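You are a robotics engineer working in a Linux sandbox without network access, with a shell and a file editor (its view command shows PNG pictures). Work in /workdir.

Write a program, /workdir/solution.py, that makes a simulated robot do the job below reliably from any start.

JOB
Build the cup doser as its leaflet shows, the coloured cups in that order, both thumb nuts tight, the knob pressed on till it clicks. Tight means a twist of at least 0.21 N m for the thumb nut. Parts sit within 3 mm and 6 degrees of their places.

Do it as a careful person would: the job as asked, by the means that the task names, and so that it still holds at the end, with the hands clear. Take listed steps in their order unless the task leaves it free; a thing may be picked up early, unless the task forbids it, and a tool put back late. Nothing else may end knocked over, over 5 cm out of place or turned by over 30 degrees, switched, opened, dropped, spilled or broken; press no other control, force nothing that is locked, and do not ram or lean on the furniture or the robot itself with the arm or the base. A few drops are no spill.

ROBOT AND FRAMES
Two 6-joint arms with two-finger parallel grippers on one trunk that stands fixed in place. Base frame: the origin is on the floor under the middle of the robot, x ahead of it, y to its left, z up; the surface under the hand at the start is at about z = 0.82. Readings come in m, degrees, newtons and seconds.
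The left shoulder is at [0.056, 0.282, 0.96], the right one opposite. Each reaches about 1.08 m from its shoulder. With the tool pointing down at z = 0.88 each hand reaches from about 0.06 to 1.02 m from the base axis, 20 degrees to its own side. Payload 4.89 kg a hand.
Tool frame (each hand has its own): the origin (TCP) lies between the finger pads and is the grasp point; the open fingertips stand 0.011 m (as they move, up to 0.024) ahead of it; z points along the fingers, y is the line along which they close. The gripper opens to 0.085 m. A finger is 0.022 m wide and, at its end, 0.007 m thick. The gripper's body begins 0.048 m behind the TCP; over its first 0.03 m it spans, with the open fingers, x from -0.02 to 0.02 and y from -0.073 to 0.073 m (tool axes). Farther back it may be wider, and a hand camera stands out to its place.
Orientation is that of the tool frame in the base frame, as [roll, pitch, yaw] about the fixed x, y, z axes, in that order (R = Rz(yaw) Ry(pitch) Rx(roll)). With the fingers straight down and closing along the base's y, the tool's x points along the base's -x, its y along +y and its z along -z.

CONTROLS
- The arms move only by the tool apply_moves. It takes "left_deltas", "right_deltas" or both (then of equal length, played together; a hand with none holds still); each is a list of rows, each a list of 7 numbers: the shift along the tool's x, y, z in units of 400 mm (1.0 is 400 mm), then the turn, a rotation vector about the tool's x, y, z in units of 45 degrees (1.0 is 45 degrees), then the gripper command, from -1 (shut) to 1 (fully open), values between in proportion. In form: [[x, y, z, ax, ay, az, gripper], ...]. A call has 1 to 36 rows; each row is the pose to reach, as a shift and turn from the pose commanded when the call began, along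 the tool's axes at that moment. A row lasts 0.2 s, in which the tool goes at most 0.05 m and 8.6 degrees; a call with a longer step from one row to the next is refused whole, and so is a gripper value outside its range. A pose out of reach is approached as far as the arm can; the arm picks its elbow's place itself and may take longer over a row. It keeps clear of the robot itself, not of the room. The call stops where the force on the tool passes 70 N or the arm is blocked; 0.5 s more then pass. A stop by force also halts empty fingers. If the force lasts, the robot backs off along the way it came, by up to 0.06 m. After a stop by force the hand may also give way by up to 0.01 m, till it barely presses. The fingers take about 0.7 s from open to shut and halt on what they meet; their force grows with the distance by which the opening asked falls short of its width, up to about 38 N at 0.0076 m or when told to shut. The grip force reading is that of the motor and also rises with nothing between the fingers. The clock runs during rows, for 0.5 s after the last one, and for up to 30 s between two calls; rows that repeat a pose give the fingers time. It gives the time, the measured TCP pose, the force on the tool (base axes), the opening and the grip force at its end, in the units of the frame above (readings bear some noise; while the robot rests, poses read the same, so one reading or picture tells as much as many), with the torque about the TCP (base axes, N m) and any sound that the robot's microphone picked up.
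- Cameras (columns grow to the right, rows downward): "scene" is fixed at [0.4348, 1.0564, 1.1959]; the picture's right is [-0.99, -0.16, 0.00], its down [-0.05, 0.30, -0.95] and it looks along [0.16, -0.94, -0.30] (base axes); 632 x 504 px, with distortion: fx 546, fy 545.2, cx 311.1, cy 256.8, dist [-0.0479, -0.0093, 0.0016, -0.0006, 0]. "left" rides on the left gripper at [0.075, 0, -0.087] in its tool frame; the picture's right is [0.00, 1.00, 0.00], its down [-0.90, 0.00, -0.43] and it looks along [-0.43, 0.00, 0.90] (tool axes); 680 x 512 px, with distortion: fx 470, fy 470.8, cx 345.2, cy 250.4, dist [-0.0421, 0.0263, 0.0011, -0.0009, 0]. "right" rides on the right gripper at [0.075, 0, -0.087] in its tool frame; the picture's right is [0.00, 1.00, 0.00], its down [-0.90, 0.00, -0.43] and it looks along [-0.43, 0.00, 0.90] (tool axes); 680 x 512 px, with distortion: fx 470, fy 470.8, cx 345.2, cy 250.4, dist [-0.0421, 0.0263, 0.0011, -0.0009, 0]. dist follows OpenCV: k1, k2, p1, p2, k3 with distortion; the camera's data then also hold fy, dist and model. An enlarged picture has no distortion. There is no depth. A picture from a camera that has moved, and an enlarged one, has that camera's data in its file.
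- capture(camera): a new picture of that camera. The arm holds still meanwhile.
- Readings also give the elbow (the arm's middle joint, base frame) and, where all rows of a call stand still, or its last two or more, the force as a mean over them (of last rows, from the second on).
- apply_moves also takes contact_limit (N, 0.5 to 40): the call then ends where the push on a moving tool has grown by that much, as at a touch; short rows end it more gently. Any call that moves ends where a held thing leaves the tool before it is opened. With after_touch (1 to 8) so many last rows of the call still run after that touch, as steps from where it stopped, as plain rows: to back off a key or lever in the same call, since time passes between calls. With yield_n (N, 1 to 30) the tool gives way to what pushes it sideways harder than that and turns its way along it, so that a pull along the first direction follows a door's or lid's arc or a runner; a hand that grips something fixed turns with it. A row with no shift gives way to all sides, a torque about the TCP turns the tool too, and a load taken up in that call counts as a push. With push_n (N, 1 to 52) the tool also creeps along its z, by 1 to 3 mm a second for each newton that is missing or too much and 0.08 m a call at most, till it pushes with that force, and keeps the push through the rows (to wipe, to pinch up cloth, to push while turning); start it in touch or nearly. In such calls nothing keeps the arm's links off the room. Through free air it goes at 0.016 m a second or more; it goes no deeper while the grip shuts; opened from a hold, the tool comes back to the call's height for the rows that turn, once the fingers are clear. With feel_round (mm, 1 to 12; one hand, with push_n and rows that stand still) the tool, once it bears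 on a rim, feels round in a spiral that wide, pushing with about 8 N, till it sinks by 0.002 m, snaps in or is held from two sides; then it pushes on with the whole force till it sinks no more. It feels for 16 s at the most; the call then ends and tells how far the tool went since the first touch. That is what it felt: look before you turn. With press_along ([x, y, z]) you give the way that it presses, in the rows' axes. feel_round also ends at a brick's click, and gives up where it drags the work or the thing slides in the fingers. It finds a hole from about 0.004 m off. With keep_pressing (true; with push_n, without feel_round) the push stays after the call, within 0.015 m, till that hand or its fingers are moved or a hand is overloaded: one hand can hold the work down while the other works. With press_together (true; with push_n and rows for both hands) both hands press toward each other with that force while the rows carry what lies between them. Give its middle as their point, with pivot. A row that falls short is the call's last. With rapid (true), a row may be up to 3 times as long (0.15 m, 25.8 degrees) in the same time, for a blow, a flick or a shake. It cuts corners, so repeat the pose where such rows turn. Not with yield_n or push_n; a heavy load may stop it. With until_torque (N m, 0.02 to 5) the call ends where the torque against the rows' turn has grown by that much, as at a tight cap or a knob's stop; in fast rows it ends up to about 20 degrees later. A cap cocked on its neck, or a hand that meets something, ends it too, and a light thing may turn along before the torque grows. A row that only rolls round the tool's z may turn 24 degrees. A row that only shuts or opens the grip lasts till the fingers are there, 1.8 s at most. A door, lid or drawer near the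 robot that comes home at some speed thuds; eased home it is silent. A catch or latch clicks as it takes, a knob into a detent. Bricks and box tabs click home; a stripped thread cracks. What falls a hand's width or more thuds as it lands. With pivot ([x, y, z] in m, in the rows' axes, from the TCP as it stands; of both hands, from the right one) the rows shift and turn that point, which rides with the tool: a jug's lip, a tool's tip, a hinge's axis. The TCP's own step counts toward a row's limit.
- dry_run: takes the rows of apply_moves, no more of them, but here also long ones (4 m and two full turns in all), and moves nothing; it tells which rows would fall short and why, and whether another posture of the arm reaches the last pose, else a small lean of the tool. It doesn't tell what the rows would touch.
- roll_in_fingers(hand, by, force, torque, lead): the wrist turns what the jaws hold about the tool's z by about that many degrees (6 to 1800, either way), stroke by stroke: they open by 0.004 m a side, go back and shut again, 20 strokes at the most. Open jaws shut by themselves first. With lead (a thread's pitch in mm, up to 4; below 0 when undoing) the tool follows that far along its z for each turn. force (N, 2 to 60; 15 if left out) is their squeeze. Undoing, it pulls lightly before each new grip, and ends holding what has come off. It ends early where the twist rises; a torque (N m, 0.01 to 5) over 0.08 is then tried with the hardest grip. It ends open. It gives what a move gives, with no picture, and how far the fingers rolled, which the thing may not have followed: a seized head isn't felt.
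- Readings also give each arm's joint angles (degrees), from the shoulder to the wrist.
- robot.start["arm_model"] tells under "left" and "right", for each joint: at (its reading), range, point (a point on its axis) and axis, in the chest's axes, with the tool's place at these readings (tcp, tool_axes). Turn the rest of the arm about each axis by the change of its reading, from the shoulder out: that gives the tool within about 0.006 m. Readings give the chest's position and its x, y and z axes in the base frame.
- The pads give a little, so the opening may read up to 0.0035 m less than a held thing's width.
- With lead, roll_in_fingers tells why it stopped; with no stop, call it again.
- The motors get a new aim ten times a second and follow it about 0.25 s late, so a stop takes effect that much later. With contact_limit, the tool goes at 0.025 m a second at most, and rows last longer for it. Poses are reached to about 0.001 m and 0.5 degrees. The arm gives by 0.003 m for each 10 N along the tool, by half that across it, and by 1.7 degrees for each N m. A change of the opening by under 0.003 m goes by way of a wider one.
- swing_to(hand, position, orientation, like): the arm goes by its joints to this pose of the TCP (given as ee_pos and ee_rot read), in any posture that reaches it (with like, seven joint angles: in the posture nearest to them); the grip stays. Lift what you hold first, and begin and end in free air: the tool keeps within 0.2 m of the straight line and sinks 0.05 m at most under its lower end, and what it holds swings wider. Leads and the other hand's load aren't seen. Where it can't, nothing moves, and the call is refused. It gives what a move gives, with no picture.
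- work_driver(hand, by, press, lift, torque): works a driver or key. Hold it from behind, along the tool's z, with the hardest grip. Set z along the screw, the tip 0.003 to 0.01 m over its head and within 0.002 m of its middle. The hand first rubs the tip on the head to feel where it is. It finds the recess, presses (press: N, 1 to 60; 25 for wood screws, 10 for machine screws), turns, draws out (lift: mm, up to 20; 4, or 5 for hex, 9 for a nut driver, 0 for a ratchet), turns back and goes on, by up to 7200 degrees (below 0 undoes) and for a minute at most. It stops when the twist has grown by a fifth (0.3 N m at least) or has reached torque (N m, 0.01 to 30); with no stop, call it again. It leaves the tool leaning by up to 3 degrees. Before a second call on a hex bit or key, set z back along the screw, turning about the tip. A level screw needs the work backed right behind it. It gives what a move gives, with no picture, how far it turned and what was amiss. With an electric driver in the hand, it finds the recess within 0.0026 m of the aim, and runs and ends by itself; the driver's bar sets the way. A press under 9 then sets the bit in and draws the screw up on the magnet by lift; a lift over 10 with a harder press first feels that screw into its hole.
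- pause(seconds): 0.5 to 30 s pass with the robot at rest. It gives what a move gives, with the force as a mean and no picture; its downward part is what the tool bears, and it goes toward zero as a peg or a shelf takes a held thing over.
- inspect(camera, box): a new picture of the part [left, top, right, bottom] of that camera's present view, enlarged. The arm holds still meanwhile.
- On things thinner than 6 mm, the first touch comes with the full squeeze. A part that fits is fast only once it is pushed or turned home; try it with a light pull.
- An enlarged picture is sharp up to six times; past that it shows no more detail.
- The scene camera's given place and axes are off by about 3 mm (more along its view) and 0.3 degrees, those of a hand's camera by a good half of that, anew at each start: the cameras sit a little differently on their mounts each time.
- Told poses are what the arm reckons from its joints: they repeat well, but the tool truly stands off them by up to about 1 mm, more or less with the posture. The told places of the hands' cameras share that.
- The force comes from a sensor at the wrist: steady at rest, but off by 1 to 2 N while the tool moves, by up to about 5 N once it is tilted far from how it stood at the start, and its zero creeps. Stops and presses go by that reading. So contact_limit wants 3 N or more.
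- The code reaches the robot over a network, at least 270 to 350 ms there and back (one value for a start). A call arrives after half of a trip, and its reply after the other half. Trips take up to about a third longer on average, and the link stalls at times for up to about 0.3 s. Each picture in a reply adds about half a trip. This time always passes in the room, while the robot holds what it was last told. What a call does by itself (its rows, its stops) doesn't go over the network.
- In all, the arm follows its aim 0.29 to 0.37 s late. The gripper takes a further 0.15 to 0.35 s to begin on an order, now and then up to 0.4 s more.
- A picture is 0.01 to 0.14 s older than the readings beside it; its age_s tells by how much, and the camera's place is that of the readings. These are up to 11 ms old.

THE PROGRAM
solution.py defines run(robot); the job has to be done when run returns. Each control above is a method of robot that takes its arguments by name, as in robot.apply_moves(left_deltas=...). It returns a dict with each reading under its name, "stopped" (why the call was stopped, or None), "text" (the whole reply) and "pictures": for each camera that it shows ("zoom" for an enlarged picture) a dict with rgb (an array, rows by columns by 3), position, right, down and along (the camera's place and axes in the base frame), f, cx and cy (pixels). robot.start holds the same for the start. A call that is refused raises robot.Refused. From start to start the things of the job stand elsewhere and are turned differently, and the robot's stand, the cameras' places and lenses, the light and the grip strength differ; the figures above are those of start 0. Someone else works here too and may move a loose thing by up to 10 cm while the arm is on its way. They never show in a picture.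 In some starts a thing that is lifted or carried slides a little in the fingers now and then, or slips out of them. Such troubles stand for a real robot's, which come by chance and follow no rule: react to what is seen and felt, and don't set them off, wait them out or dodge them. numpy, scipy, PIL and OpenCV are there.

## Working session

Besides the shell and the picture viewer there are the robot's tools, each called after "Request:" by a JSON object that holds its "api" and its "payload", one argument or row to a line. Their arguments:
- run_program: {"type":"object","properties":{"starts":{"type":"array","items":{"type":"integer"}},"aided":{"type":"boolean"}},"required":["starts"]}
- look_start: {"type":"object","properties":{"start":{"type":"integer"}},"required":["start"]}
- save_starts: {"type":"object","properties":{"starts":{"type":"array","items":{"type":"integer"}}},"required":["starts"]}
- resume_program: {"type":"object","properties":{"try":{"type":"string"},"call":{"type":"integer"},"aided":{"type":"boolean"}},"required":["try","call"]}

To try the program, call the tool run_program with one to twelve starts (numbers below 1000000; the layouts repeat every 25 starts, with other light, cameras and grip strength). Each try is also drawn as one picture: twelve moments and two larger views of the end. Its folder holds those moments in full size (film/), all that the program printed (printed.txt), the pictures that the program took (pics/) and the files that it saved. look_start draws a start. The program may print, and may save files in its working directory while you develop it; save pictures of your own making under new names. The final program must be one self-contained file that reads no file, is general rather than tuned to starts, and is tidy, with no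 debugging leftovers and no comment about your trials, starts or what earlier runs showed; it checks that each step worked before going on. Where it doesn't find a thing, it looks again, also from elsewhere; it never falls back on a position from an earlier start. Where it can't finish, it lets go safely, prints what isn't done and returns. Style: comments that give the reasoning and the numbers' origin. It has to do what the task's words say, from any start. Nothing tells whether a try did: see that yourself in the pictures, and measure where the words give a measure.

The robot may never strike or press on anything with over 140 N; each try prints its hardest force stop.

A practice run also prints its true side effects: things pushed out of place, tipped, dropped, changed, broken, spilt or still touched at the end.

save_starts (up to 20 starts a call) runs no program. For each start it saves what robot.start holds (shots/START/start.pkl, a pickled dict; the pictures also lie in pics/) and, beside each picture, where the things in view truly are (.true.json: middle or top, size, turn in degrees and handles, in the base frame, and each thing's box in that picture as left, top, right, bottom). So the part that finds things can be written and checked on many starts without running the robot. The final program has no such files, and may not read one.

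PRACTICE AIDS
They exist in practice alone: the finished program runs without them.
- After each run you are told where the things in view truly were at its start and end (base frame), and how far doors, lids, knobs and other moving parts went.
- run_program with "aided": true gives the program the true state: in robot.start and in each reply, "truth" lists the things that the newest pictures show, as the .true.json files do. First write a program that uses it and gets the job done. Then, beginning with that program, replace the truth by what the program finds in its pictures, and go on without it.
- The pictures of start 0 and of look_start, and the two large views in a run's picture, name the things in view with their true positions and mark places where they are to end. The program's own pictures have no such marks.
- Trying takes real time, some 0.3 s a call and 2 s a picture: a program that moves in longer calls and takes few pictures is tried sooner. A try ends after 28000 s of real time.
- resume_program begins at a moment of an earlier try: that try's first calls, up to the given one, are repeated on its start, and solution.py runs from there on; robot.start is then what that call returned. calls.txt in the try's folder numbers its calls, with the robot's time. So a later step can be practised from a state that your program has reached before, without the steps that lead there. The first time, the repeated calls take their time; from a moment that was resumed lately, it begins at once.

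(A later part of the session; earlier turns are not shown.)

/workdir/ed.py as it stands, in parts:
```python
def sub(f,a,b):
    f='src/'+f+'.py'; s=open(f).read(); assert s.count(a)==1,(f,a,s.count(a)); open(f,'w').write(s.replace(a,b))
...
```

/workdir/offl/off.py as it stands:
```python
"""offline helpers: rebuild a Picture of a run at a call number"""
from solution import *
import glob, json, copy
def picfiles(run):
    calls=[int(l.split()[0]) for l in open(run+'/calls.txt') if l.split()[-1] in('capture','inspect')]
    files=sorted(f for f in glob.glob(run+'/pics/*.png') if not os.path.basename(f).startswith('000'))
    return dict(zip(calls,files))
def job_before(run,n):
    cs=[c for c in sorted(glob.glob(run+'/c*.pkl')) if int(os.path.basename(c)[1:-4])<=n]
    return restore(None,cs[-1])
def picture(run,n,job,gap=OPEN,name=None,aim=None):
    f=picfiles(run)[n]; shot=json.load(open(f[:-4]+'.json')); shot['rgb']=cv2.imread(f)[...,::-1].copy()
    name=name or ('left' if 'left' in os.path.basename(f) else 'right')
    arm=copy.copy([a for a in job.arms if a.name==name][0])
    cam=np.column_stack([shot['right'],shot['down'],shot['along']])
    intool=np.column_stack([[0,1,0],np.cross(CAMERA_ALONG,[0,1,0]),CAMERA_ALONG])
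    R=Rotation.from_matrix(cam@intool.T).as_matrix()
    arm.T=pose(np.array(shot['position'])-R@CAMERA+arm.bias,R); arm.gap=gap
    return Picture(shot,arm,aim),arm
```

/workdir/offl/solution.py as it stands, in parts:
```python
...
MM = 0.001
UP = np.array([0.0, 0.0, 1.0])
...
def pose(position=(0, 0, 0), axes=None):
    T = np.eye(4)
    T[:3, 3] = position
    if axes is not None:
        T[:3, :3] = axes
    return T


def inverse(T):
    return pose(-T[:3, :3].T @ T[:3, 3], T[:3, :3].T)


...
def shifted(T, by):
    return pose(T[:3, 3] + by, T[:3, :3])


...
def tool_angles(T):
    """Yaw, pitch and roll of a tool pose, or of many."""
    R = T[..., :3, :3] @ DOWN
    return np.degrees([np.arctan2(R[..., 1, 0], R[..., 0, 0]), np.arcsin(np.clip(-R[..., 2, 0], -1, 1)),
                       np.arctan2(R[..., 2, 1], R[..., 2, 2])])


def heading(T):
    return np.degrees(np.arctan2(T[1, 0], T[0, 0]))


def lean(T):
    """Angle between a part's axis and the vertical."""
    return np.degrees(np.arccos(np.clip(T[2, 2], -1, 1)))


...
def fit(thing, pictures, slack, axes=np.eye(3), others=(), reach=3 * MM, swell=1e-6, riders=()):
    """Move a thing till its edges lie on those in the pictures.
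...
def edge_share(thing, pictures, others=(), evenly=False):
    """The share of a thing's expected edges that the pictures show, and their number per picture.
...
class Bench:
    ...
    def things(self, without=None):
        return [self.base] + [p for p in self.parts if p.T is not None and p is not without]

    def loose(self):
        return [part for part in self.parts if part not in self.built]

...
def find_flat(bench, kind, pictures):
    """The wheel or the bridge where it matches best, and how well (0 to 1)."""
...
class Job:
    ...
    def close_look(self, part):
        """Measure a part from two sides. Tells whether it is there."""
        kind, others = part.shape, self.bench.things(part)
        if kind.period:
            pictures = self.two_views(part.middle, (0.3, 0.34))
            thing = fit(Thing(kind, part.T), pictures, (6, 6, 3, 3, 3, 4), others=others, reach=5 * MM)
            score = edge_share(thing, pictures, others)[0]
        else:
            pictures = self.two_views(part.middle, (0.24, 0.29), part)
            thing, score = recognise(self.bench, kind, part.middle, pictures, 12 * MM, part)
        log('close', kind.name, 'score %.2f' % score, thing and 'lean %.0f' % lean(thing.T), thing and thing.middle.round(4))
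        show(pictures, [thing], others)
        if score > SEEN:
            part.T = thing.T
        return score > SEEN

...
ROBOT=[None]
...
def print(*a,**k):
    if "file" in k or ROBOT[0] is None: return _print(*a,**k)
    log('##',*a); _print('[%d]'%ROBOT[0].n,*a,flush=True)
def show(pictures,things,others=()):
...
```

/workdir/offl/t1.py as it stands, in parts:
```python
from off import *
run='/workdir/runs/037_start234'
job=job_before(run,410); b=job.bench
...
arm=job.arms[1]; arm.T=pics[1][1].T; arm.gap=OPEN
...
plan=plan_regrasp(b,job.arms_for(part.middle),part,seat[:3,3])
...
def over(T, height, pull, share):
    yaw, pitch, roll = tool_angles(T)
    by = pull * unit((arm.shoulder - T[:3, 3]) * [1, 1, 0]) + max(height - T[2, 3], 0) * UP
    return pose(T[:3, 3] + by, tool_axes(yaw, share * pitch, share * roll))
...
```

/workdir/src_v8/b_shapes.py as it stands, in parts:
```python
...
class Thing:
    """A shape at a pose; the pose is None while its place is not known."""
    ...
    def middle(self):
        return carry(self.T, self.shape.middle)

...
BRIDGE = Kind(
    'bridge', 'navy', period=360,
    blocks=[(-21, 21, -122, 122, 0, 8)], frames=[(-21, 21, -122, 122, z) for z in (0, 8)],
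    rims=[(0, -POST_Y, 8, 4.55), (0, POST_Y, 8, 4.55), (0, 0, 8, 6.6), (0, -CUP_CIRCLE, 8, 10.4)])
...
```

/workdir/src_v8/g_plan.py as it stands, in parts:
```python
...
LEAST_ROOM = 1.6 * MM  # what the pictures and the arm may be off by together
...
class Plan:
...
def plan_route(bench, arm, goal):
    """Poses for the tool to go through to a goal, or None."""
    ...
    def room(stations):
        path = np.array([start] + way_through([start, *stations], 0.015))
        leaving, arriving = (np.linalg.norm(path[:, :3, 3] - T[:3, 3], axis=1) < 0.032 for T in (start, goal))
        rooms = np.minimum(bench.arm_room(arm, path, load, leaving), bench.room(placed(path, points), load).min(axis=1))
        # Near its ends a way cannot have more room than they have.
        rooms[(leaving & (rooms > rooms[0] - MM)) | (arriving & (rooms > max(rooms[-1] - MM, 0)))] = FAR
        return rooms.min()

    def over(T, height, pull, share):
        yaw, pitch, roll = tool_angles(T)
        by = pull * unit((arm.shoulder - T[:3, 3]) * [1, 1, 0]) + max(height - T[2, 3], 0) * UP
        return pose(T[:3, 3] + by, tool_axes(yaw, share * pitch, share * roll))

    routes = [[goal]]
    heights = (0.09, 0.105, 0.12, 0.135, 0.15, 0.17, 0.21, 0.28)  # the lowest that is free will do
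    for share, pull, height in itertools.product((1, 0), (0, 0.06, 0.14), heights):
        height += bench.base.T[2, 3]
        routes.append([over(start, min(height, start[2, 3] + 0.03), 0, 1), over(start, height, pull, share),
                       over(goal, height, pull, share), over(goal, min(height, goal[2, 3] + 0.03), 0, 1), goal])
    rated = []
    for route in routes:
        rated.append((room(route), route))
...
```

```bash
cd /workdir && awk -F'[][]' '($2>=308 && $2<=340)' runs/037_start234/log.txt | grep "stock" | cut -c1-170; grep -n "def find_flat" -A32 src/f_find.py; grep -n "^def fit" -A62 src/c_vision.py; sed -n 308,340p runs/037_start234/calls.txt | tr '\n' ';'; grep -h "close bridge\|close wheel\|close cup wheel" runs/0[23]*/log.txt | awk '{print $(NF-6), $0}' | sed 's/.*close //' | awk '{k=$0; sub(/.*score /,"",k); split(k,a," "); print a[1], a[3], $1}' | sort -n | uniq -c | head -60
```

```text
[315] stock bridge 0.74 [0.839 0.14  0.848] 0
[335] stock bridge 0.76 [0.851 0.139 0.848] 0
60:def find_flat(bench, kind, pictures):
61-    """The wheel or the bridge where it matches best, and how well (0 to 1)."""
62-    image_of, look_of, yaws, spins = {
63-        WHEEL: (lambda p: p.tone().mean(axis=-1), wheel_look, range(-30, 30, 6), [0]),
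64-        BRIDGE: (lambda p: p.likeness('navy'), bridge_look, range(-90, 90, 4), [0, 180])}[kind]
65-    best, others = (None, 0.0), bench.things()
66-    # As a rule it lies level on the bench, the board or its rests; if dropped, higher up and aslant.
67-    for height, slant in ((BOARD_Z, 2), (-8, 12), (15, 12), (40, 12), (65, 12)):
68-        T = spot(pictures, image_of, shifted(bench.ground.T, (height + 8) * MM * UP), look_of, yaws)
69-        for spin, rise in itertools.product(spins, (-10, 0, 12)):
70-            thing = Thing(kind, T @ pose((rise - 8) * MM * UP, turn('z', spin)))
71-            for reach in (10, 5)[slant < 5:]:
72-                fit(thing, pictures, (10, 10, slant, slant, slant, 5), others=others, reach=reach * MM)
73-            best = max(best, (thing, edge_share(thing, pictures, others)[0]), key=lambda item: item[1])
74-        if best[1] > 0.55:
75-            break
76-    return best
77-
78-
79-def edge_tensor(picture):
80-    """The products of the slopes, scaled so that faint edges count as much as bold ones."""
81-    gx, gy = picture.slopes
82-    terms = np.stack([(a * b).sum(axis=-1) for a, b in ((gx, gx), (gy, gy), (gx, gy))], axis=-1)
83-    return cv2.GaussianBlur(terms / (terms[..., :1] + terms[..., 1:2] + (2 * picture.faint) ** 2), (0, 0), 1.5)
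84-
85-
86-def suspects(bench, kind, pictures, count, without=None):
87-    """Places where there is most sign of a kind that no known thing accounts for."""
88-    metal = kind.colour == 'metal'
89-
90-    def evidence(picture):
91-        free = 1 - picture.fingers
92-        for thing in bench.things(without):
192:def fit(thing, pictures, slack, axes=np.eye(3), others=(), reach=3 * MM, swell=1e-6, riders=()):
193-    """Move a thing till its edges lie on those in the pictures.
194-
195-    slack tells how far it may be off along (mm) and about (degrees) the given axes, and
196-    swell by what share it may look larger or smaller than its shape. Riders move with it.
197-    """
198-    spread = np.concatenate([np.multiply(slack[:3], MM), np.radians(slack[3:]), [swell]])
199-    frame = np.eye(7)
200-    frame[:6, :6] = np.kron(np.eye(2), axes)
201-    prior = frame @ np.diag(1 / spread ** 2) @ frame.T
202-    moved = np.zeros(7)
203-    for width in np.geomspace(reach, 0.5 * MM, 6).tolist() + [0.5 * MM]:
204-        normal, pull, middle = prior.copy(), -prior @ moved, thing.middle
205-        for picture, body in itertools.product(pictures, (thing, *riders)):
206-            points, across, miss, weight = edge_equations(picture, body, others, width)
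207-            arms = points - middle
208-            rows = np.column_stack([across, np.cross(arms, across), (arms * across).sum(axis=1)])
209-            normal += rows.T @ (rows * weight[:, None])
210-            pull += rows.T @ (miss * weight)
211-        step = np.linalg.solve(normal, pull)[:6]
212-        moved[:6] += step
213-        for body in (thing, *riders):
214-            body.T = nudged(body.T, step, middle)
215-    return thing
216-
217-
218-def calibrate(arm, base, pictures):
219-    """Find how the camera really sits on the hand, from views of the base from several sides."""
220-    # The mount is good to about 1.7 mm and 0.17 degrees; the base stands level.
221-    spread = np.concatenate([[0.02] * 3, np.radians([0.05, 0.05, 5]), [0.002] * 3, np.radians([0.2] * 3)])
222-    prior, moved = np.diag(1 / spread ** 2), np.zeros(12)
223-    for width in np.geomspace(5 * MM, 0.6 * MM, 8):
224-        normal, pull, middle = prior.copy(), -prior @ moved, base.middle
225-        for picture in pictures:
226-            points, across, miss, weight = edge_equations(picture, base, (), width)
227-            axes = picture.camera[:3, :3]
228-            rows = np.hstack([across, np.cross(points - middle, across),
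229-                              -across @ axes, -np.cross(points - picture.eye, across) @ axes])
230-            normal += rows.T @ (rows * weight[:, None])
231-            pull += rows.T @ (miss * weight)
232-        step = np.linalg.solve(normal, pull)
233-        moved += step
234-        base.T = nudged(base.T, step[:6], middle)
235-        arm.mount = arm.mount @ nudged(np.eye(4), step[6:], np.zeros(3))
236-
237-
238-def edge_share(thing, pictures, others=(), evenly=False):
239-    """The share of a thing's expected edges that the pictures show, and their number per picture.
240-
241-    A long straight edge nearby matches a good share, but all of it runs one way. So, judged
242-    evenly, it is at most half as much again as that of the direction that does worst.
243-    """
244-    marks = []
245-    for picture in pictures:
246-        points, tangents = outline(picture, thing, others)
247-        if len(points) >= 12:
248-            across, miss, clear = find_edges(picture, points, tangents, 0.7 * MM)
249-            tolerance = 0.5 * MM + 0.6 / picture.scale(thing.middle)
250-            marks.append((across, clear * np.exp(-(miss / tolerance) ** 4)))
251-    if not marks:
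252-        return 0.0, 0
253-    across, clear = (np.concatenate(column) for column in zip(*marks))
254-    share = clear.mean()
308 767.4 s apply_moves;309 769.7 s apply_moves;310 772.3 s apply_moves;311 772.6 s capture;312 776.4 s apply_moves;313 776.8 s capture;314 780.5 s apply_moves;315 780.9 s capture;316 786.6 s apply_moves;317 787.0 s capture;318 791.6 s apply_moves;319 791.9 s capture;320 796.2 s apply_moves;321 796.6 s capture;322 798.8 s apply_moves;323 801.5 s apply_moves;324 804.1 s apply_moves;325 806.5 s apply_moves;326 809.8 s apply_moves;327 810.2 s capture;328 814.8 s apply_moves;329 815.1 s capture;330 819.9 s apply_moves;331 820.2 s capture;332 823.2 s apply_moves;333 823.5 s capture;334 827.3 s apply_moves;335 827.6 s capture;336 833.2 s apply_moves;337 833.5 s capture;338 838.1 s apply_moves;339 838.4 s capture;340 841.9 s apply_moves;      1 0.05 0 wheel
      1 0.06 2 wheel
      1 0.10 4 wheel
      1 0.11 1 bridge
      1 0.14 0 bridge
      1 0.15 10 bridge
      1 0.22 6 bridge
      1 0.23 2 bridge
      1 0.25 1 bridge
      1 0.25 18 bridge
      1 0.42 0 bridge
      1 0.55 12 bridge
      1 0.67 4 bridge
      1 0.67 44 wheel
      1 0.67 54 wheel
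      1 0.68 5 bridge
      1 0.68 54 wheel
      1 0.69 1 bridge
      1 0.71 54 wheel
      1 0.72 37 wheel
      1 0.73 1 bridge
      1 0.73 46 wheel
      1 0.76 44 wheel
      1 0.77 0 bridge
      3 0.78 0 bridge
      1 0.78 1 bridge
      4 0.79 0 bridge
      5 0.80 0 bridge
      6 0.81 0 bridge
      2 0.82 0 bridge
      1 0.82 1 bridge
      3 0.83 0 bridge
      1 0.83 2 wheel
      1 0.83 5 bridge
      3 0.84 0 bridge
      4 0.85 0 bridge
     10 0.86 0 bridge
      3 0.86 0 wheel
      1 0.86 7 wheel
      8 0.87 0 bridge
      4 0.87 0 wheel
      2 0.88 0 bridge
      7 0.88 0 wheel
      4 0.89 0 bridge
      5 0.89 0 wheel
      1 0.89 19 wheel
      1 0.89 2 wheel
      1 0.89 7 wheel
      2 0.90 0 bridge
      9 0.90 0 wheel
      2 0.91 0 bridge
     16 0.91 0 wheel
      2 0.92 0 bridge
      7 0.92 0 wheel
      1 0.93 0 bridge
      6 0.93 0 wheel
```

```bash
cd /workdir/offl && cat > t2.py <<'E'
from off import *
import time
run='/workdir/runs/037_start234'
job=job_before(run,310); b=job.bench
part=[p for p in b.loose() if p.shape is BRIDGE][0]; T0=part.T.copy(); part.T=None
pics=[picture(run,n,job,name='left')[0] for n in (311,313,315)]
thing,score=find_flat(b,BRIDGE,pics); print(score,thing.middle,heading(thing.T),lean(thing.T))
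part.T=thing.T; others=b.things(part)
pics2=[picture(run,n,job,name='left')[0] for n in (317,319)]
for dx in (0,-10,10,-20,20):
  for dy in (0,):
    t=time.time()
    th=fit(Thing(BRIDGE,part.T@pose([dx*MM,dy*MM,0])),pics2,(6,6,3,3,3,4),others=others,reach=5*MM)
    print(dx,dy,'%.2f'%edge_share(th,pics2,others)[0],th.middle.round(4),'%.1f %.1f'%(heading(th.T),lean(th.T)),'%.2fs'%(time.time()-t))
import solution
solution.ROBOT[0]=type('R',(),{'n':1})()
show(pics2,[fit(Thing(BRIDGE,part.T),pics2,(6,6,3,3,3,4),others=others,reach=5*MM)],others)
E
python3 t2.py; python3 ../mont.py m.png 2 1 o001a.jpg o001b.jpg; grep -n "^BRIDGE" -A4 ../src/b_shapes.py
```

```text
0.7419877683865391 [0.83877276 0.14033034 0.84809718] -0.056519750469046615 0.2754989896036476
0 0 0.55 [0.8405 0.1402 0.8492] -0.1 11.6 0.20s
-10 0 0.11 [0.8299 0.1402 0.8482] -0.2 0.8 0.20s
10 0 0.09 [0.8483 0.1402 0.8479] 0.5 2.8 0.19s
-20 0 0.24 [0.8142 0.1402 0.85  ] -0.1 8.0 0.19s
20 0 0.08 [0.8592 0.1402 0.8479] 0.0 1.2 0.18s
184:BRIDGE = Kind(
185-    'bridge', 'navy', period=360,
186-    blocks=[(-21, 21, -122, 122, 0, 8)], frames=[(-21, 21, -122, 122, z) for z in (0, 8)],
187-    rims=[(0, -POST_Y, 8, 4.55), (0, POST_Y, 8, 4.55), (0, 0, 8, 6.6), (0, -CUP_CIRCLE, 8, 10.4)])
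188-NUT = Kind(
```

View /workdir/offl/m.png

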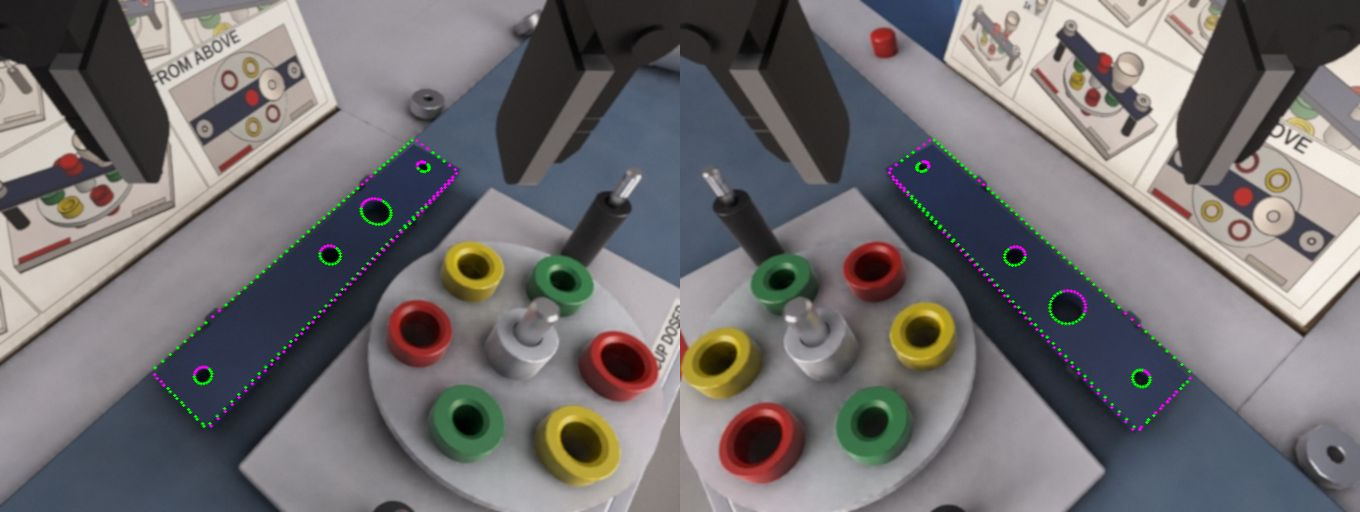

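```bash
cd /workdir/offl && cat >> t2.py <<'E'
for reach in (1.5,2,2.5,3,4,5):
    th=fit(Thing(BRIDGE,part.T),pics2,(6,6,3,3,3,4),others=others,reach=reach*MM)
    print(reach,'%.2f'%edge_share(th,pics2,others)[0],th.middle.round(4),'%.1f %.1f'%(heading(th.T),lean(th.T)))
E
python3 t2.py | tail -6; cd ..; cat ed.py; cat src/i_run.py; sed -n 1,30p src/a_head.py
```

```text
[1] 1.5 0.68 [0.839  0.1403 0.8482] -0.0 0.2
[1] 2 0.68 [0.8389 0.1403 0.8482] -0.0 0.2
[1] 2.5 0.68 [0.8389 0.1403 0.8482] -0.0 0.2
[1] 3 0.68 [0.8389 0.1403 0.8482] -0.0 0.2
[1] 4 0.68 [0.839  0.1403 0.8482] -0.0 0.1
[1] 5 0.55 [0.8405 0.1402 0.8492] -0.1 11.6
def sub(f,a,b):
    f='src/'+f+'.py'; s=open(f).read(); assert s.count(a)==1,(f,a,s.count(a)); open(f,'w').write(s.replace(a,b))
def between(f,a,b,new):
    f='src/'+f+'.py'; s=open(f).read(); i=s.index(a); j=s.index(b,i); open(f,'w').write(s[:i]+new+s[j:])


def run(robot):
    job = Job(robot)
    try:
        job.prepare()
        job.build()
        print('The doser is built.')
    except Trouble as trouble:
        print('Stopped, because %s.' % trouble)
        print('Not done:', ', '.join(step.kind.name for step in job.todo) or 'the last check')
    try:
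        job.withdraw()
    except Trouble as trouble:
        print('Stopped, because %s.' % trouble)
"""Build the cup doser as its leaflet shows.

The hand cameras find everything by laying the known outlines of the parts over
their pictures. Each part is stood up if need be, gripped, measured again in the
fingers, lowered onto its place by feel and checked by eye before the next one.

Lengths are in metres and angles in degrees, but the shapes are written in
millimetres. A pose is a 4 x 4 matrix.
"""
import functools
import itertools

import cv2
import numpy as np
from scipy.spatial.transform import Rotation

MM = 0.001
UP = np.array([0.0, 0.0, 1.0])
DOWN = np.diag([-1.0, 1.0, -1.0])  # tool axes: fingers down, camera on the robot's side


class Trouble(Exception):
    """A step cannot be finished."""


class Mishap(Trouble):
    """Something went wrong that another attempt may put right."""


# ---------------------------------------------------------------- geometry
```

```bash
cd /workdir && cat > e1.py <<'E'
from ed import *
s=open('src/g_plan.py').read()
i=s.index("    routes = [[goal]]")
open('src/g_plan.py','w').write(s[:i]+'''    def routes(slant):
        yield [goal]
        heights = (0.09, 0.105, 0.12, 0.135, 0.15, 0.17, 0.21, 0.28)  # the lowest that is free will do
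        for share, pull, height in itertools.product((1, 0), (0, 0.06, 0.14), heights):
            height += bench.base.T[2, 3]
            leave, arrive = (over(T, min(height, T[2, 3] + 0.03), slant, 1) for T in (start, goal))
            yield [leave, over(start, height, pull, share), over(goal, height, pull, share), arrive, goal]

    for slant in (0, 0.02):  # at the end of its reach the hand cannot rise straight up
        rated = []
        for route in routes(slant):
            rated.append((room(route), route))
            if rated[-1][0] > 0.02:
                break
        least, route = max(rated, key=lambda item: item[0])
        if least > LEAST_ROOM:
            return route
    return None
''')
sub('h_job','''            thing = fit(Thing(kind, part.T), pictures, (6, 6, 3, 3, 3, 4), others=others, reach=5 * MM)
            score = edge_share(thing, pictures, others)[0]
''','''            # A wide search makes up for a poor lead, but may take a lower edge for the upper one.
            fits = [fit(Thing(kind, part.T), pictures, (6, 6, 3, 3, 3, 4), others=others, reach=reach * MM)
                    for reach in (5, 2.5)]
            thing, score = max(((thing, edge_share(thing, pictures, others)[0]) for thing in fits),
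                               key=lambda item: item[1])
''')
E
PYTHONPATH=. python3 e1.py && cat src/[a-h]_*.py dev.py m1.py > offl/solution.py && cd offl && sed -i '/^start=arm.T/,$d' t1.py && cat >> t1.py <<'E'
import time
t=time.time(); r=plan_route(b,arm,goal); print(time.time()-t)
for T in r: print(T[:3,3].round(3),tool_angles(T).round())
# and away again with the nut
arm.T=shifted(plan.take,0.025*UP); arm.load=part; arm.grasp=inverse(plan.take)@plan.start; part.T=arm.T@arm.grasp; arm.gap=0.029; arm.opening=0
t=time.time(); r=plan_route(b,arm,shifted(plan.put,0.03*UP)); print(time.time()-t)
for T in r: print(T[:3,3].round(3),tool_angles(T).round())
E
python3 t1.py; cd ..; grep -n "class Thing" -A22 src/b_shapes.py src/c_vision.py | head -40
```

```text
0.6524071857758106 44.64718370962346
9.478945727915427 40 [164.86877053  -2.78306321  13.92400827] [49.80959665 -9.60934447  0.03001053] [ 0.85203469 -0.28337526  0.95846238]
route True [0.02008937]
0.4503657817840576
[ 0.832 -0.287  0.958] [ 50. -10.   0.]
[ 0.714 -0.307  0.958] [ 50. -10.   0.]
[ 0.757 -0.259  0.939] [165.  -3.  14.]
[ 0.874 -0.232  0.936] [165.  -3.  14.]
[ 0.894 -0.228  0.906] [165.  -3.  14.]
0.10752654075622559
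[ 0.891 -0.24   0.913] [165.  -3.  14.]
[ 0.832 -0.252  0.939] [165.  -3.  14.]
[ 0.696 -0.081  0.939] [-30.  40.   0.]
[ 0.748 -0.053  0.921] [-30.  40.   0.]
[ 0.748 -0.053  0.891] [-30.  40.   0.]
src/b_shapes.py:127:class Thing:
src/b_shapes.py-128-    """A shape at a pose; the pose is None while its place is not known."""
src/b_shapes.py-129-
src/b_shapes.py-130-    def __init__(self, shape, T=None):
src/b_shapes.py-131-        self.shape, self.T = shape, T
src/b_shapes.py-132-        self.last_seen, self.taken_from = None, None  # its middle when it was lost, its pose when it was gripped
src/b_shapes.py-133-        self.failures = []  # the arms and tilts with which handling it went wrong
src/b_shapes.py-134-        self.doubted = []  # places where it seemed to be, but could not be gripped
src/b_shapes.py-135-
src/b_shapes.py-136-    @property
src/b_shapes.py-137-    def middle(self):
src/b_shapes.py-138-        return carry(self.T, self.shape.middle)
src/b_shapes.py-139-
src/b_shapes.py-140-    def distance_to(self, point):
src/b_shapes.py-141-        """Its level distance from a point, by where it was last seen."""
src/b_shapes.py-142-        place = self.last_seen if self.T is None else self.middle
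src/b_shapes.py-143-        return np.inf if place is None else apart(place, point)
src/b_shapes.py-144-
src/b_shapes.py-145-    def lose(self):
src/b_shapes.py-146-        self.last_seen, self.T = self.middle, None
src/b_shapes.py-147-
src/b_shapes.py-148-
src/b_shapes.py-149-# The sizes were measured in enlarged pictures of the hand cameras.
```

```bash
cd /workdir && python3 mkfinal.py && cat mkfinal.py && grep -nE '#|"""' solution.py | sed -n 1,140p | cut -c1-170
```

```text
2011 lines; long: []
import glob,re,ast
s=''.join(open(f).read() for f in sorted(glob.glob('src/[a-i]_*.py')))
s=re.sub(r'(?m)^ *(log|show|checkpoint)\(.*\n','',s)
s=re.sub(r'(?m)^ *self\.force = .*\n','',s)
ast.parse(s); open('solution.py','w').write(s)
print(len(s.splitlines()),'lines; long:',[(i+1,len(l)) for i,l in enumerate(s.splitlines()) if len(l)>120])
1:"""Build the cup doser as its leaflet shows.
9:"""
19:DOWN = np.diag([-1.0, 1.0, -1.0])  # tool axes: fingers down, camera on the robot's side
23:    """A step cannot be finished."""
27:    """Something went wrong that another attempt may put right."""
30:# ---------------------------------------------------------------- geometry
61:    """T, shifted by step[:3] and turned by the rotation vector step[3:] about a point."""
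67:    """Pitch tips the tool about its closing line; above 0 the camera rises."""
72:    """Yaw, pitch and roll of a tool pose, or of many."""
83:    """Angle between a part's axis and the vertical."""
92:    """Level distance between two points."""
102:    """Signed distance from a body, given how far a point lies beyond each pair of its faces."""
106:# ---------------------------------------------------------------- shapes
109:    """A body made of turned pieces and blocks, with the edges that show on it.
116:    """
150:        """Points on the edges that an eye (in the shape's axes) sees, and their directions."""
156:                # The sight grazes a cone where the cone, drawn on to the eye's height,
157:                # is touched by a tangent from the eye.
164:                    # Seen nearly end-on, a flank is short and earns fewer points.
168:                # A gentle bend shows only where one of its sides faces the eye and the other does not.
178:        # A rim seen edge-on would pile its points on one line, so each small cell of the view keeps one.
188:        """Which points have this body between them and the eye?"""
192:        skin = 0.25 * MM  # so that a body does not hide its own edges
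204:        """Signed distance of points (in the shape's axes) from the body, wells filled in."""
219:    """A loose part of the kit. Its origin is the middle of its underside.
225:    """
233:    """A shape at a pose; the pose is None while its place is not known."""
237:        self.last_seen, self.taken_from = None, None  # its middle when it was lost, its pose when it was gripped
238:        self.failures = []  # the arms and tilts with which handling it went wrong
239:        self.doubted = []  # places where it seemed to be, but could not be gripped
246:        """Its level distance from a point, by where it was last seen."""
254:# The sizes were measured in enlarged pictures of the hand cameras.
258:# The base's origin is the foot of the spindle; x points to the leaflet, y to the red stripe.
307:# The workplace round the base, in the base's axes.
328:# ---------------------------------------------------------------- pictures
330:NEUTRAL = 75  # in the maps of rough edges (0 to 250), what speaks neither for nor against a pose
334:    """How far the fingertips stand ahead of the TCP: 11 mm when open, 24 mm at most, on 57 mm links."""
343:    """One picture of a hand camera, with the state of that hand."""
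355:        # An edge is to count by its contrast, whatever the light. The slopes of the logarithm
356:        # would peak on its dark side, so these are divided by its bright side instead.
360:        # Most of a picture is plain, so its median slope is the grain.
371:        return cv2.GaussianBlur(self.rgb.astype(np.float32) + 25, (0, 0), 0.9)  # the 25 damps grain in the dark
378:        """The logarithms of red over green, of green over blue and of the brightness, free of colour cast."""
384:        """How like a colour of the kit each pixel is, from 0 to 1.
387:        """
404:        """Widened edges at about a pixel to the millimetre, in 8 maps by direction, and the scale."""
414:            # An expected edge that is missing counts against a pose; a hidden one does not count.
432:        # Far outside the picture the lens formula folds back; the clip keeps such points out.
442:        """Pixels to the metre at a point."""
458:        """Which points lie in the picture and not behind a finger?"""
466:    """Points and directions of those edges of a thing that the picture should show."""
482:    """Look across each expected edge, up to reach either way, for the real one.
486:    """
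508:    """Points, search directions, misses and weights of a thing's edges in a picture."""
514:    # Neighbouring points err together, so each counts as good to a pixel and 0.3 mm only.
520:    """Move a thing till its edges lie on those in the pictures.
524:    """
546:    """Find how the camera really sits on the hand, from views of the base from several sides."""
547:    # The mount is good to about 1.7 mm and 0.17 degrees; the base stands level.
566:    """The share of a thing's expected edges that the pictures show, and their number per picture.
570:    """
583:        unseen = 0.03 * len(clear) * np.eye(3)  # along the line of sight no edge tells anything
590:    """The colour cast of a camera, read off the base's white plate."""
596:# ---------------------------------------------------------------- arms
599:CAMERA = np.array([0.075, 0, -0.087])      # in the tool's axes
604:    """One arm with its gripper and camera."""
609:        self.mount = np.eye(4)  # the camera's true pose in its told one
610:        self.white = np.ones(3)  # its colour cast
611:        self.bias = np.zeros(3)  # added to the told places, so that both arms agree on the base's
612:        self.opening = OPEN  # as ordered
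613:        self.load, self.grasp = None, None  # the part in the hand, and its pose in the tool's axes
614:        self.heard = ''  # the sounds picked up during its calls
615:        self.jammed = False  # against the robot itself
618:        # Link lengths, from the points that the robot's model gives on the joints' axes.
647:        """For tool poses: which are in easy reach, and where the elbow and the wrist's joints lie."""
663:        # The last joint reads 0 with the camera on the side of the wrist's link. It has to get
664:        # to its angle without passing its limit as the yaw goes there from 0.
669:        # Bent outwards, the wrist nears a singular pose; bent inwards by 65 degrees, the hand meets the forearm.
671:        # The camera stands out, so it may meet the forearm sooner.
696:        """Go through poses, at most pace a row. Tells whether nothing stopped the move."""
697:        if self.jammed:  # urged on, the arm may seek another posture and swing through the bench
700:        path += [path[-1]] * (1 if options else 2)  # the arm follows 0.3 s late
703:            # A call takes 36 rows, and a rotation vector must stay under half a turn.
711:        """Order an opening and wait for the fingers."""
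716:        """Roll what stands between the fingers clockwise. Tells whether the twist rose."""
718:        # Up to 0.08 N m the robot keeps to its light grip.
720:        # The wrist ends wound up, maybe by more than half a turn, so its joint tells the way back.
727:        """A picture; given a ball, an enlarged one of just that."""
743:    """Poses, one a row, that start and end gently. The yaw never passes through 180 degrees."""
746:    # A row may turn by 8.6 degrees.
757:    """The tool pose from which the camera looks straight at a target."""
762:# ---------------------------------------------------------------- the bench
768:    """Points on both fingers, in the tool's axes. They thicken towards their roots."""
775:# Balls (x, y, z, radius) that enclose the hand from its palm to the wrist, in the tool's axes.
783:    """Where everything stands."""
792:        self.perches = []  # poses on pins and in holes in which the part being fitted may have come to rest
795:        """A point given in millimetres in the base's axes."""
805:        """How far points are from anything else; more than FAR is not told apart."""
819:        """For tool poses, the room round the hand (without fingers) and the arm; -1 if not easily reached."""
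835:        """The height of what a part would rest on at these places: bench, board, base, wheel or bridge."""
852:    """Points carried by each of many poses."""
856:# ---------------------------------------------------------------- finding things
858:PITCH = 2 * MM  # of the views from above
859:SLAB = 24 * MM  # within such a range of heights a part looks about the same size
860:SURE = 0.6  # a pose borne out this well is the true one, so the search may stop
868:    """What the pictures show at a grid of points, one layer each; NaN where one sees nothing."""
875:    """The mean of the layers that see a place; elsewhere the mean of all."""
899:    """The pose in the plane z = 0 of a frame at which a flat pattern matches best."""
903:    # A trace of ripple keeps the match defined where the view is blank.
916:    """The wheel or the bridge where it matches best, and how well (0 to 1)."""
921:    # As a rule it lies level on the bench, the board or its rests; if dropped, higher up and aslant.
935:    """The products of the slopes, scaled so that faint edges count as much as bold ones."""
942:    """Places where there is most sign of a kind that no known thing accounts for."""
950:            elif metal:  # a part may lie on a large thing, so only its edges are left out
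959:    free = ~((xs[:, None] > 0.229) & (ys > -0.16))  # the leaflet stands there, and then the bench ends
962:    if kind.colour == 'black':  # so is the floor in the shadow before the bench
964:    if metal:  # the print on the labels of board and base is all edges
971:        # Metal has the grey of the bench. It is told by edges that run every way; straight ones do not count.
977:        # A blob of the part's size curves down every way; a long edge or a wide area does not.
991:    """How well a thing's outline is filled with its colour, and holds all of it (0 to 1)."""
1005:    """Of many places for the middle of a part so turned, the one where most of its edges show: merit and pose."""
1014:        # The outline is slid over the maps as a whole, so each of its points adds a patch of them.
1027:    """The pose of a round part near a point that the pictures bear out best, and how well (0 to 1)."""
1037:        # A part neither floats nor sinks into the bench, but it may lean on another or dip into a hole.
1042:        # Nor can its core lie within a small part that is fitted, however alike the two look from above.
1045:        # Of two poses that fit equally well, the one that explains more edges is the better.
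1046:        # In a mostly hidden pose the few edges that are left may match by chance, so it is trusted less.
1050:        """The likeliest poses with these leans and with the lowest point between two heights."""
1067:    if kind is WHEEL:  # leaning on the pins; it is large, so the angles are tried finely
1071:    if without:  # the pose that it was last seen in
1074:    # On a step, such as the board's edge, a part may lean at any angle.
1079:        # It has fallen, so it may lie anyhow, and on the doser at any height.
1084:        # A fit that is only fair is often close to the true pose, so poses round it are tried.
1091:# ---------------------------------------------------------------- planning
1094:PITCHES = (-36, 72)  # beyond these the camera or the wrist meets the bench
1095:LEAST_ROOM = 1.6 * MM  # what the pictures and the arm may be off by together
1096:RELEASE = 8 * MM  # by how much the fingers open to let go
1100:    """One way to hold a part: the tool's pose in the part's axes, and the width between the pads."""
1108:    """All good ways to hold a part, but for turns about its axis. Tilt is the tool's angle to that axis."""
1109:    if kind is BRIDGE:  # across it; best at its middle, with the fingertips reaching past its underside
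```

```bash
cd /workdir && python3 - <<'E'
import ast,re,collections
src=open('solution.py').read(); t=ast.parse(src)
names=collections.Counter(re.findall(r'[A-Za-z_]\w*',re.sub(r'#.*','',src)))
defs=[n.name for n in ast.walk(t) if isinstance(n,(ast.FunctionDef,ast.ClassDef))]
tops=[x.id for n in t.body if isinstance(n,ast.Assign) for tg in n.targets for x in ast.walk(tg) if isinstance(x,ast.Name)]
print('unused',[d for d in defs+tops if names[d]<2])
# locals assigned but never read
for f in ast.walk(t):
    if isinstance(f,ast.FunctionDef):
        st={n.id for n in ast.walk(f) if isinstance(n,ast.Name) and isinstance(n.ctx,ast.Store)}
        ld={n.id for n in ast.walk(f) if isinstance(n,ast.Name) and isinstance(n.ctx,ast.Load)}
        if st-ld-{'_'}: print(f.name,st-ld-{'_'})
import builtins
allst={n.id for n in ast.walk(t) if isinstance(n,ast.Name) and isinstance(n.ctx,ast.Store)}|set(defs)|{a.arg for n in ast.walk(t) if isinstance(n,ast.arguments) for a in n.args+n.kwonlyargs+([n.vararg] if n.vararg else [])+([n.kwarg] if n.kwarg else [])}|set(dir(builtins))|{'np','cv2','Rotation','functools','itertools'}|{h.name for h in ast.walk(t) if isinstance(h,ast.ExceptHandler)}
print('undefined',{n.id for n in ast.walk(t) if isinstance(n,ast.Name)}-allst)
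E
diff final_v8.py solution.py
```

```text
unused ['run']
undefined set()
1340,1352c1340,1357
<     routes = [[goal]]
<     heights = (0.09, 0.105, 0.12, 0.135, 0.15, 0.17, 0.21, 0.28)  # the lowest that is free will do
<     for share, pull, height in itertools.product((1, 0), (0, 0.06, 0.14), heights):
<         height += bench.base.T[2, 3]
<         routes.append([over(start, min(height, start[2, 3] + 0.03), 0, 1), over(start, height, pull, share),
<                        over(goal, height, pull, share), over(goal, min(height, goal[2, 3] + 0.03), 0, 1), goal])
<     rated = []
<     for route in routes:
<         rated.append((room(route), route))
<         if rated[-1][0] > 0.02:
<             break
<     least, route = max(rated, key=lambda item: item[0])
<     return route if least > LEAST_ROOM else None
---
>     def routes(slant):
>         yield [goal]
>         heights = (0.09, 0.105, 0.12, 0.135, 0.15, 0.17, 0.21, 0.28)  # the lowest that is free will do
>         for share, pull, height in itertools.product((1, 0), (0, 0.06, 0.14), heights):
>             height += bench.base.T[2, 3]
>             leave, arrive = (over(T, min(height, T[2, 3] + 0.03), slant, 1) for T in (start, goal))
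>             yield [leave, over(start, height, pull, share), over(goal, height, pull, share), arrive, goal]
> 
>     for slant in (0, 0.02):  # at the end of its reach the hand cannot rise straight up
>         rated = []
>         for route in routes(slant):
>             rated.append((room(route), route))
>             if rated[-1][0] > 0.02:
>                 break
>         least, route = max(rated, key=lambda item: item[0])
>         if least > LEAST_ROOM:
>             return route
>     return None
1555,1556c1560,1564
<             thing = fit(Thing(kind, part.T), pictures, (6, 6, 3, 3, 3, 4), others=others, reach=5 * MM)
<             score = edge_share(thing, pictures, others)[0]
---
>             # A wide search makes up for a poor lead, but may take a lower edge for the upper one.
>             fits = [fit(Thing(kind, part.T), pictures, (6, 6, 3, 3, 3, 4), others=others, reach=reach * MM)
>                     for reach in (5, 2.5)]
>             thing, score = max(((thing, edge_share(thing, pictures, others)[0]) for thing in fits),
>                                key=lambda item: item[1])
```

```bash
cd /workdir && cp solution.py final_v9.py && rm -rf src_v9 && cp -r src src_v9 && ls runs | grep -E "start(19[5-9]|22[7-9]|23[0-2]|259)$"
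```

```text
(no output)
```

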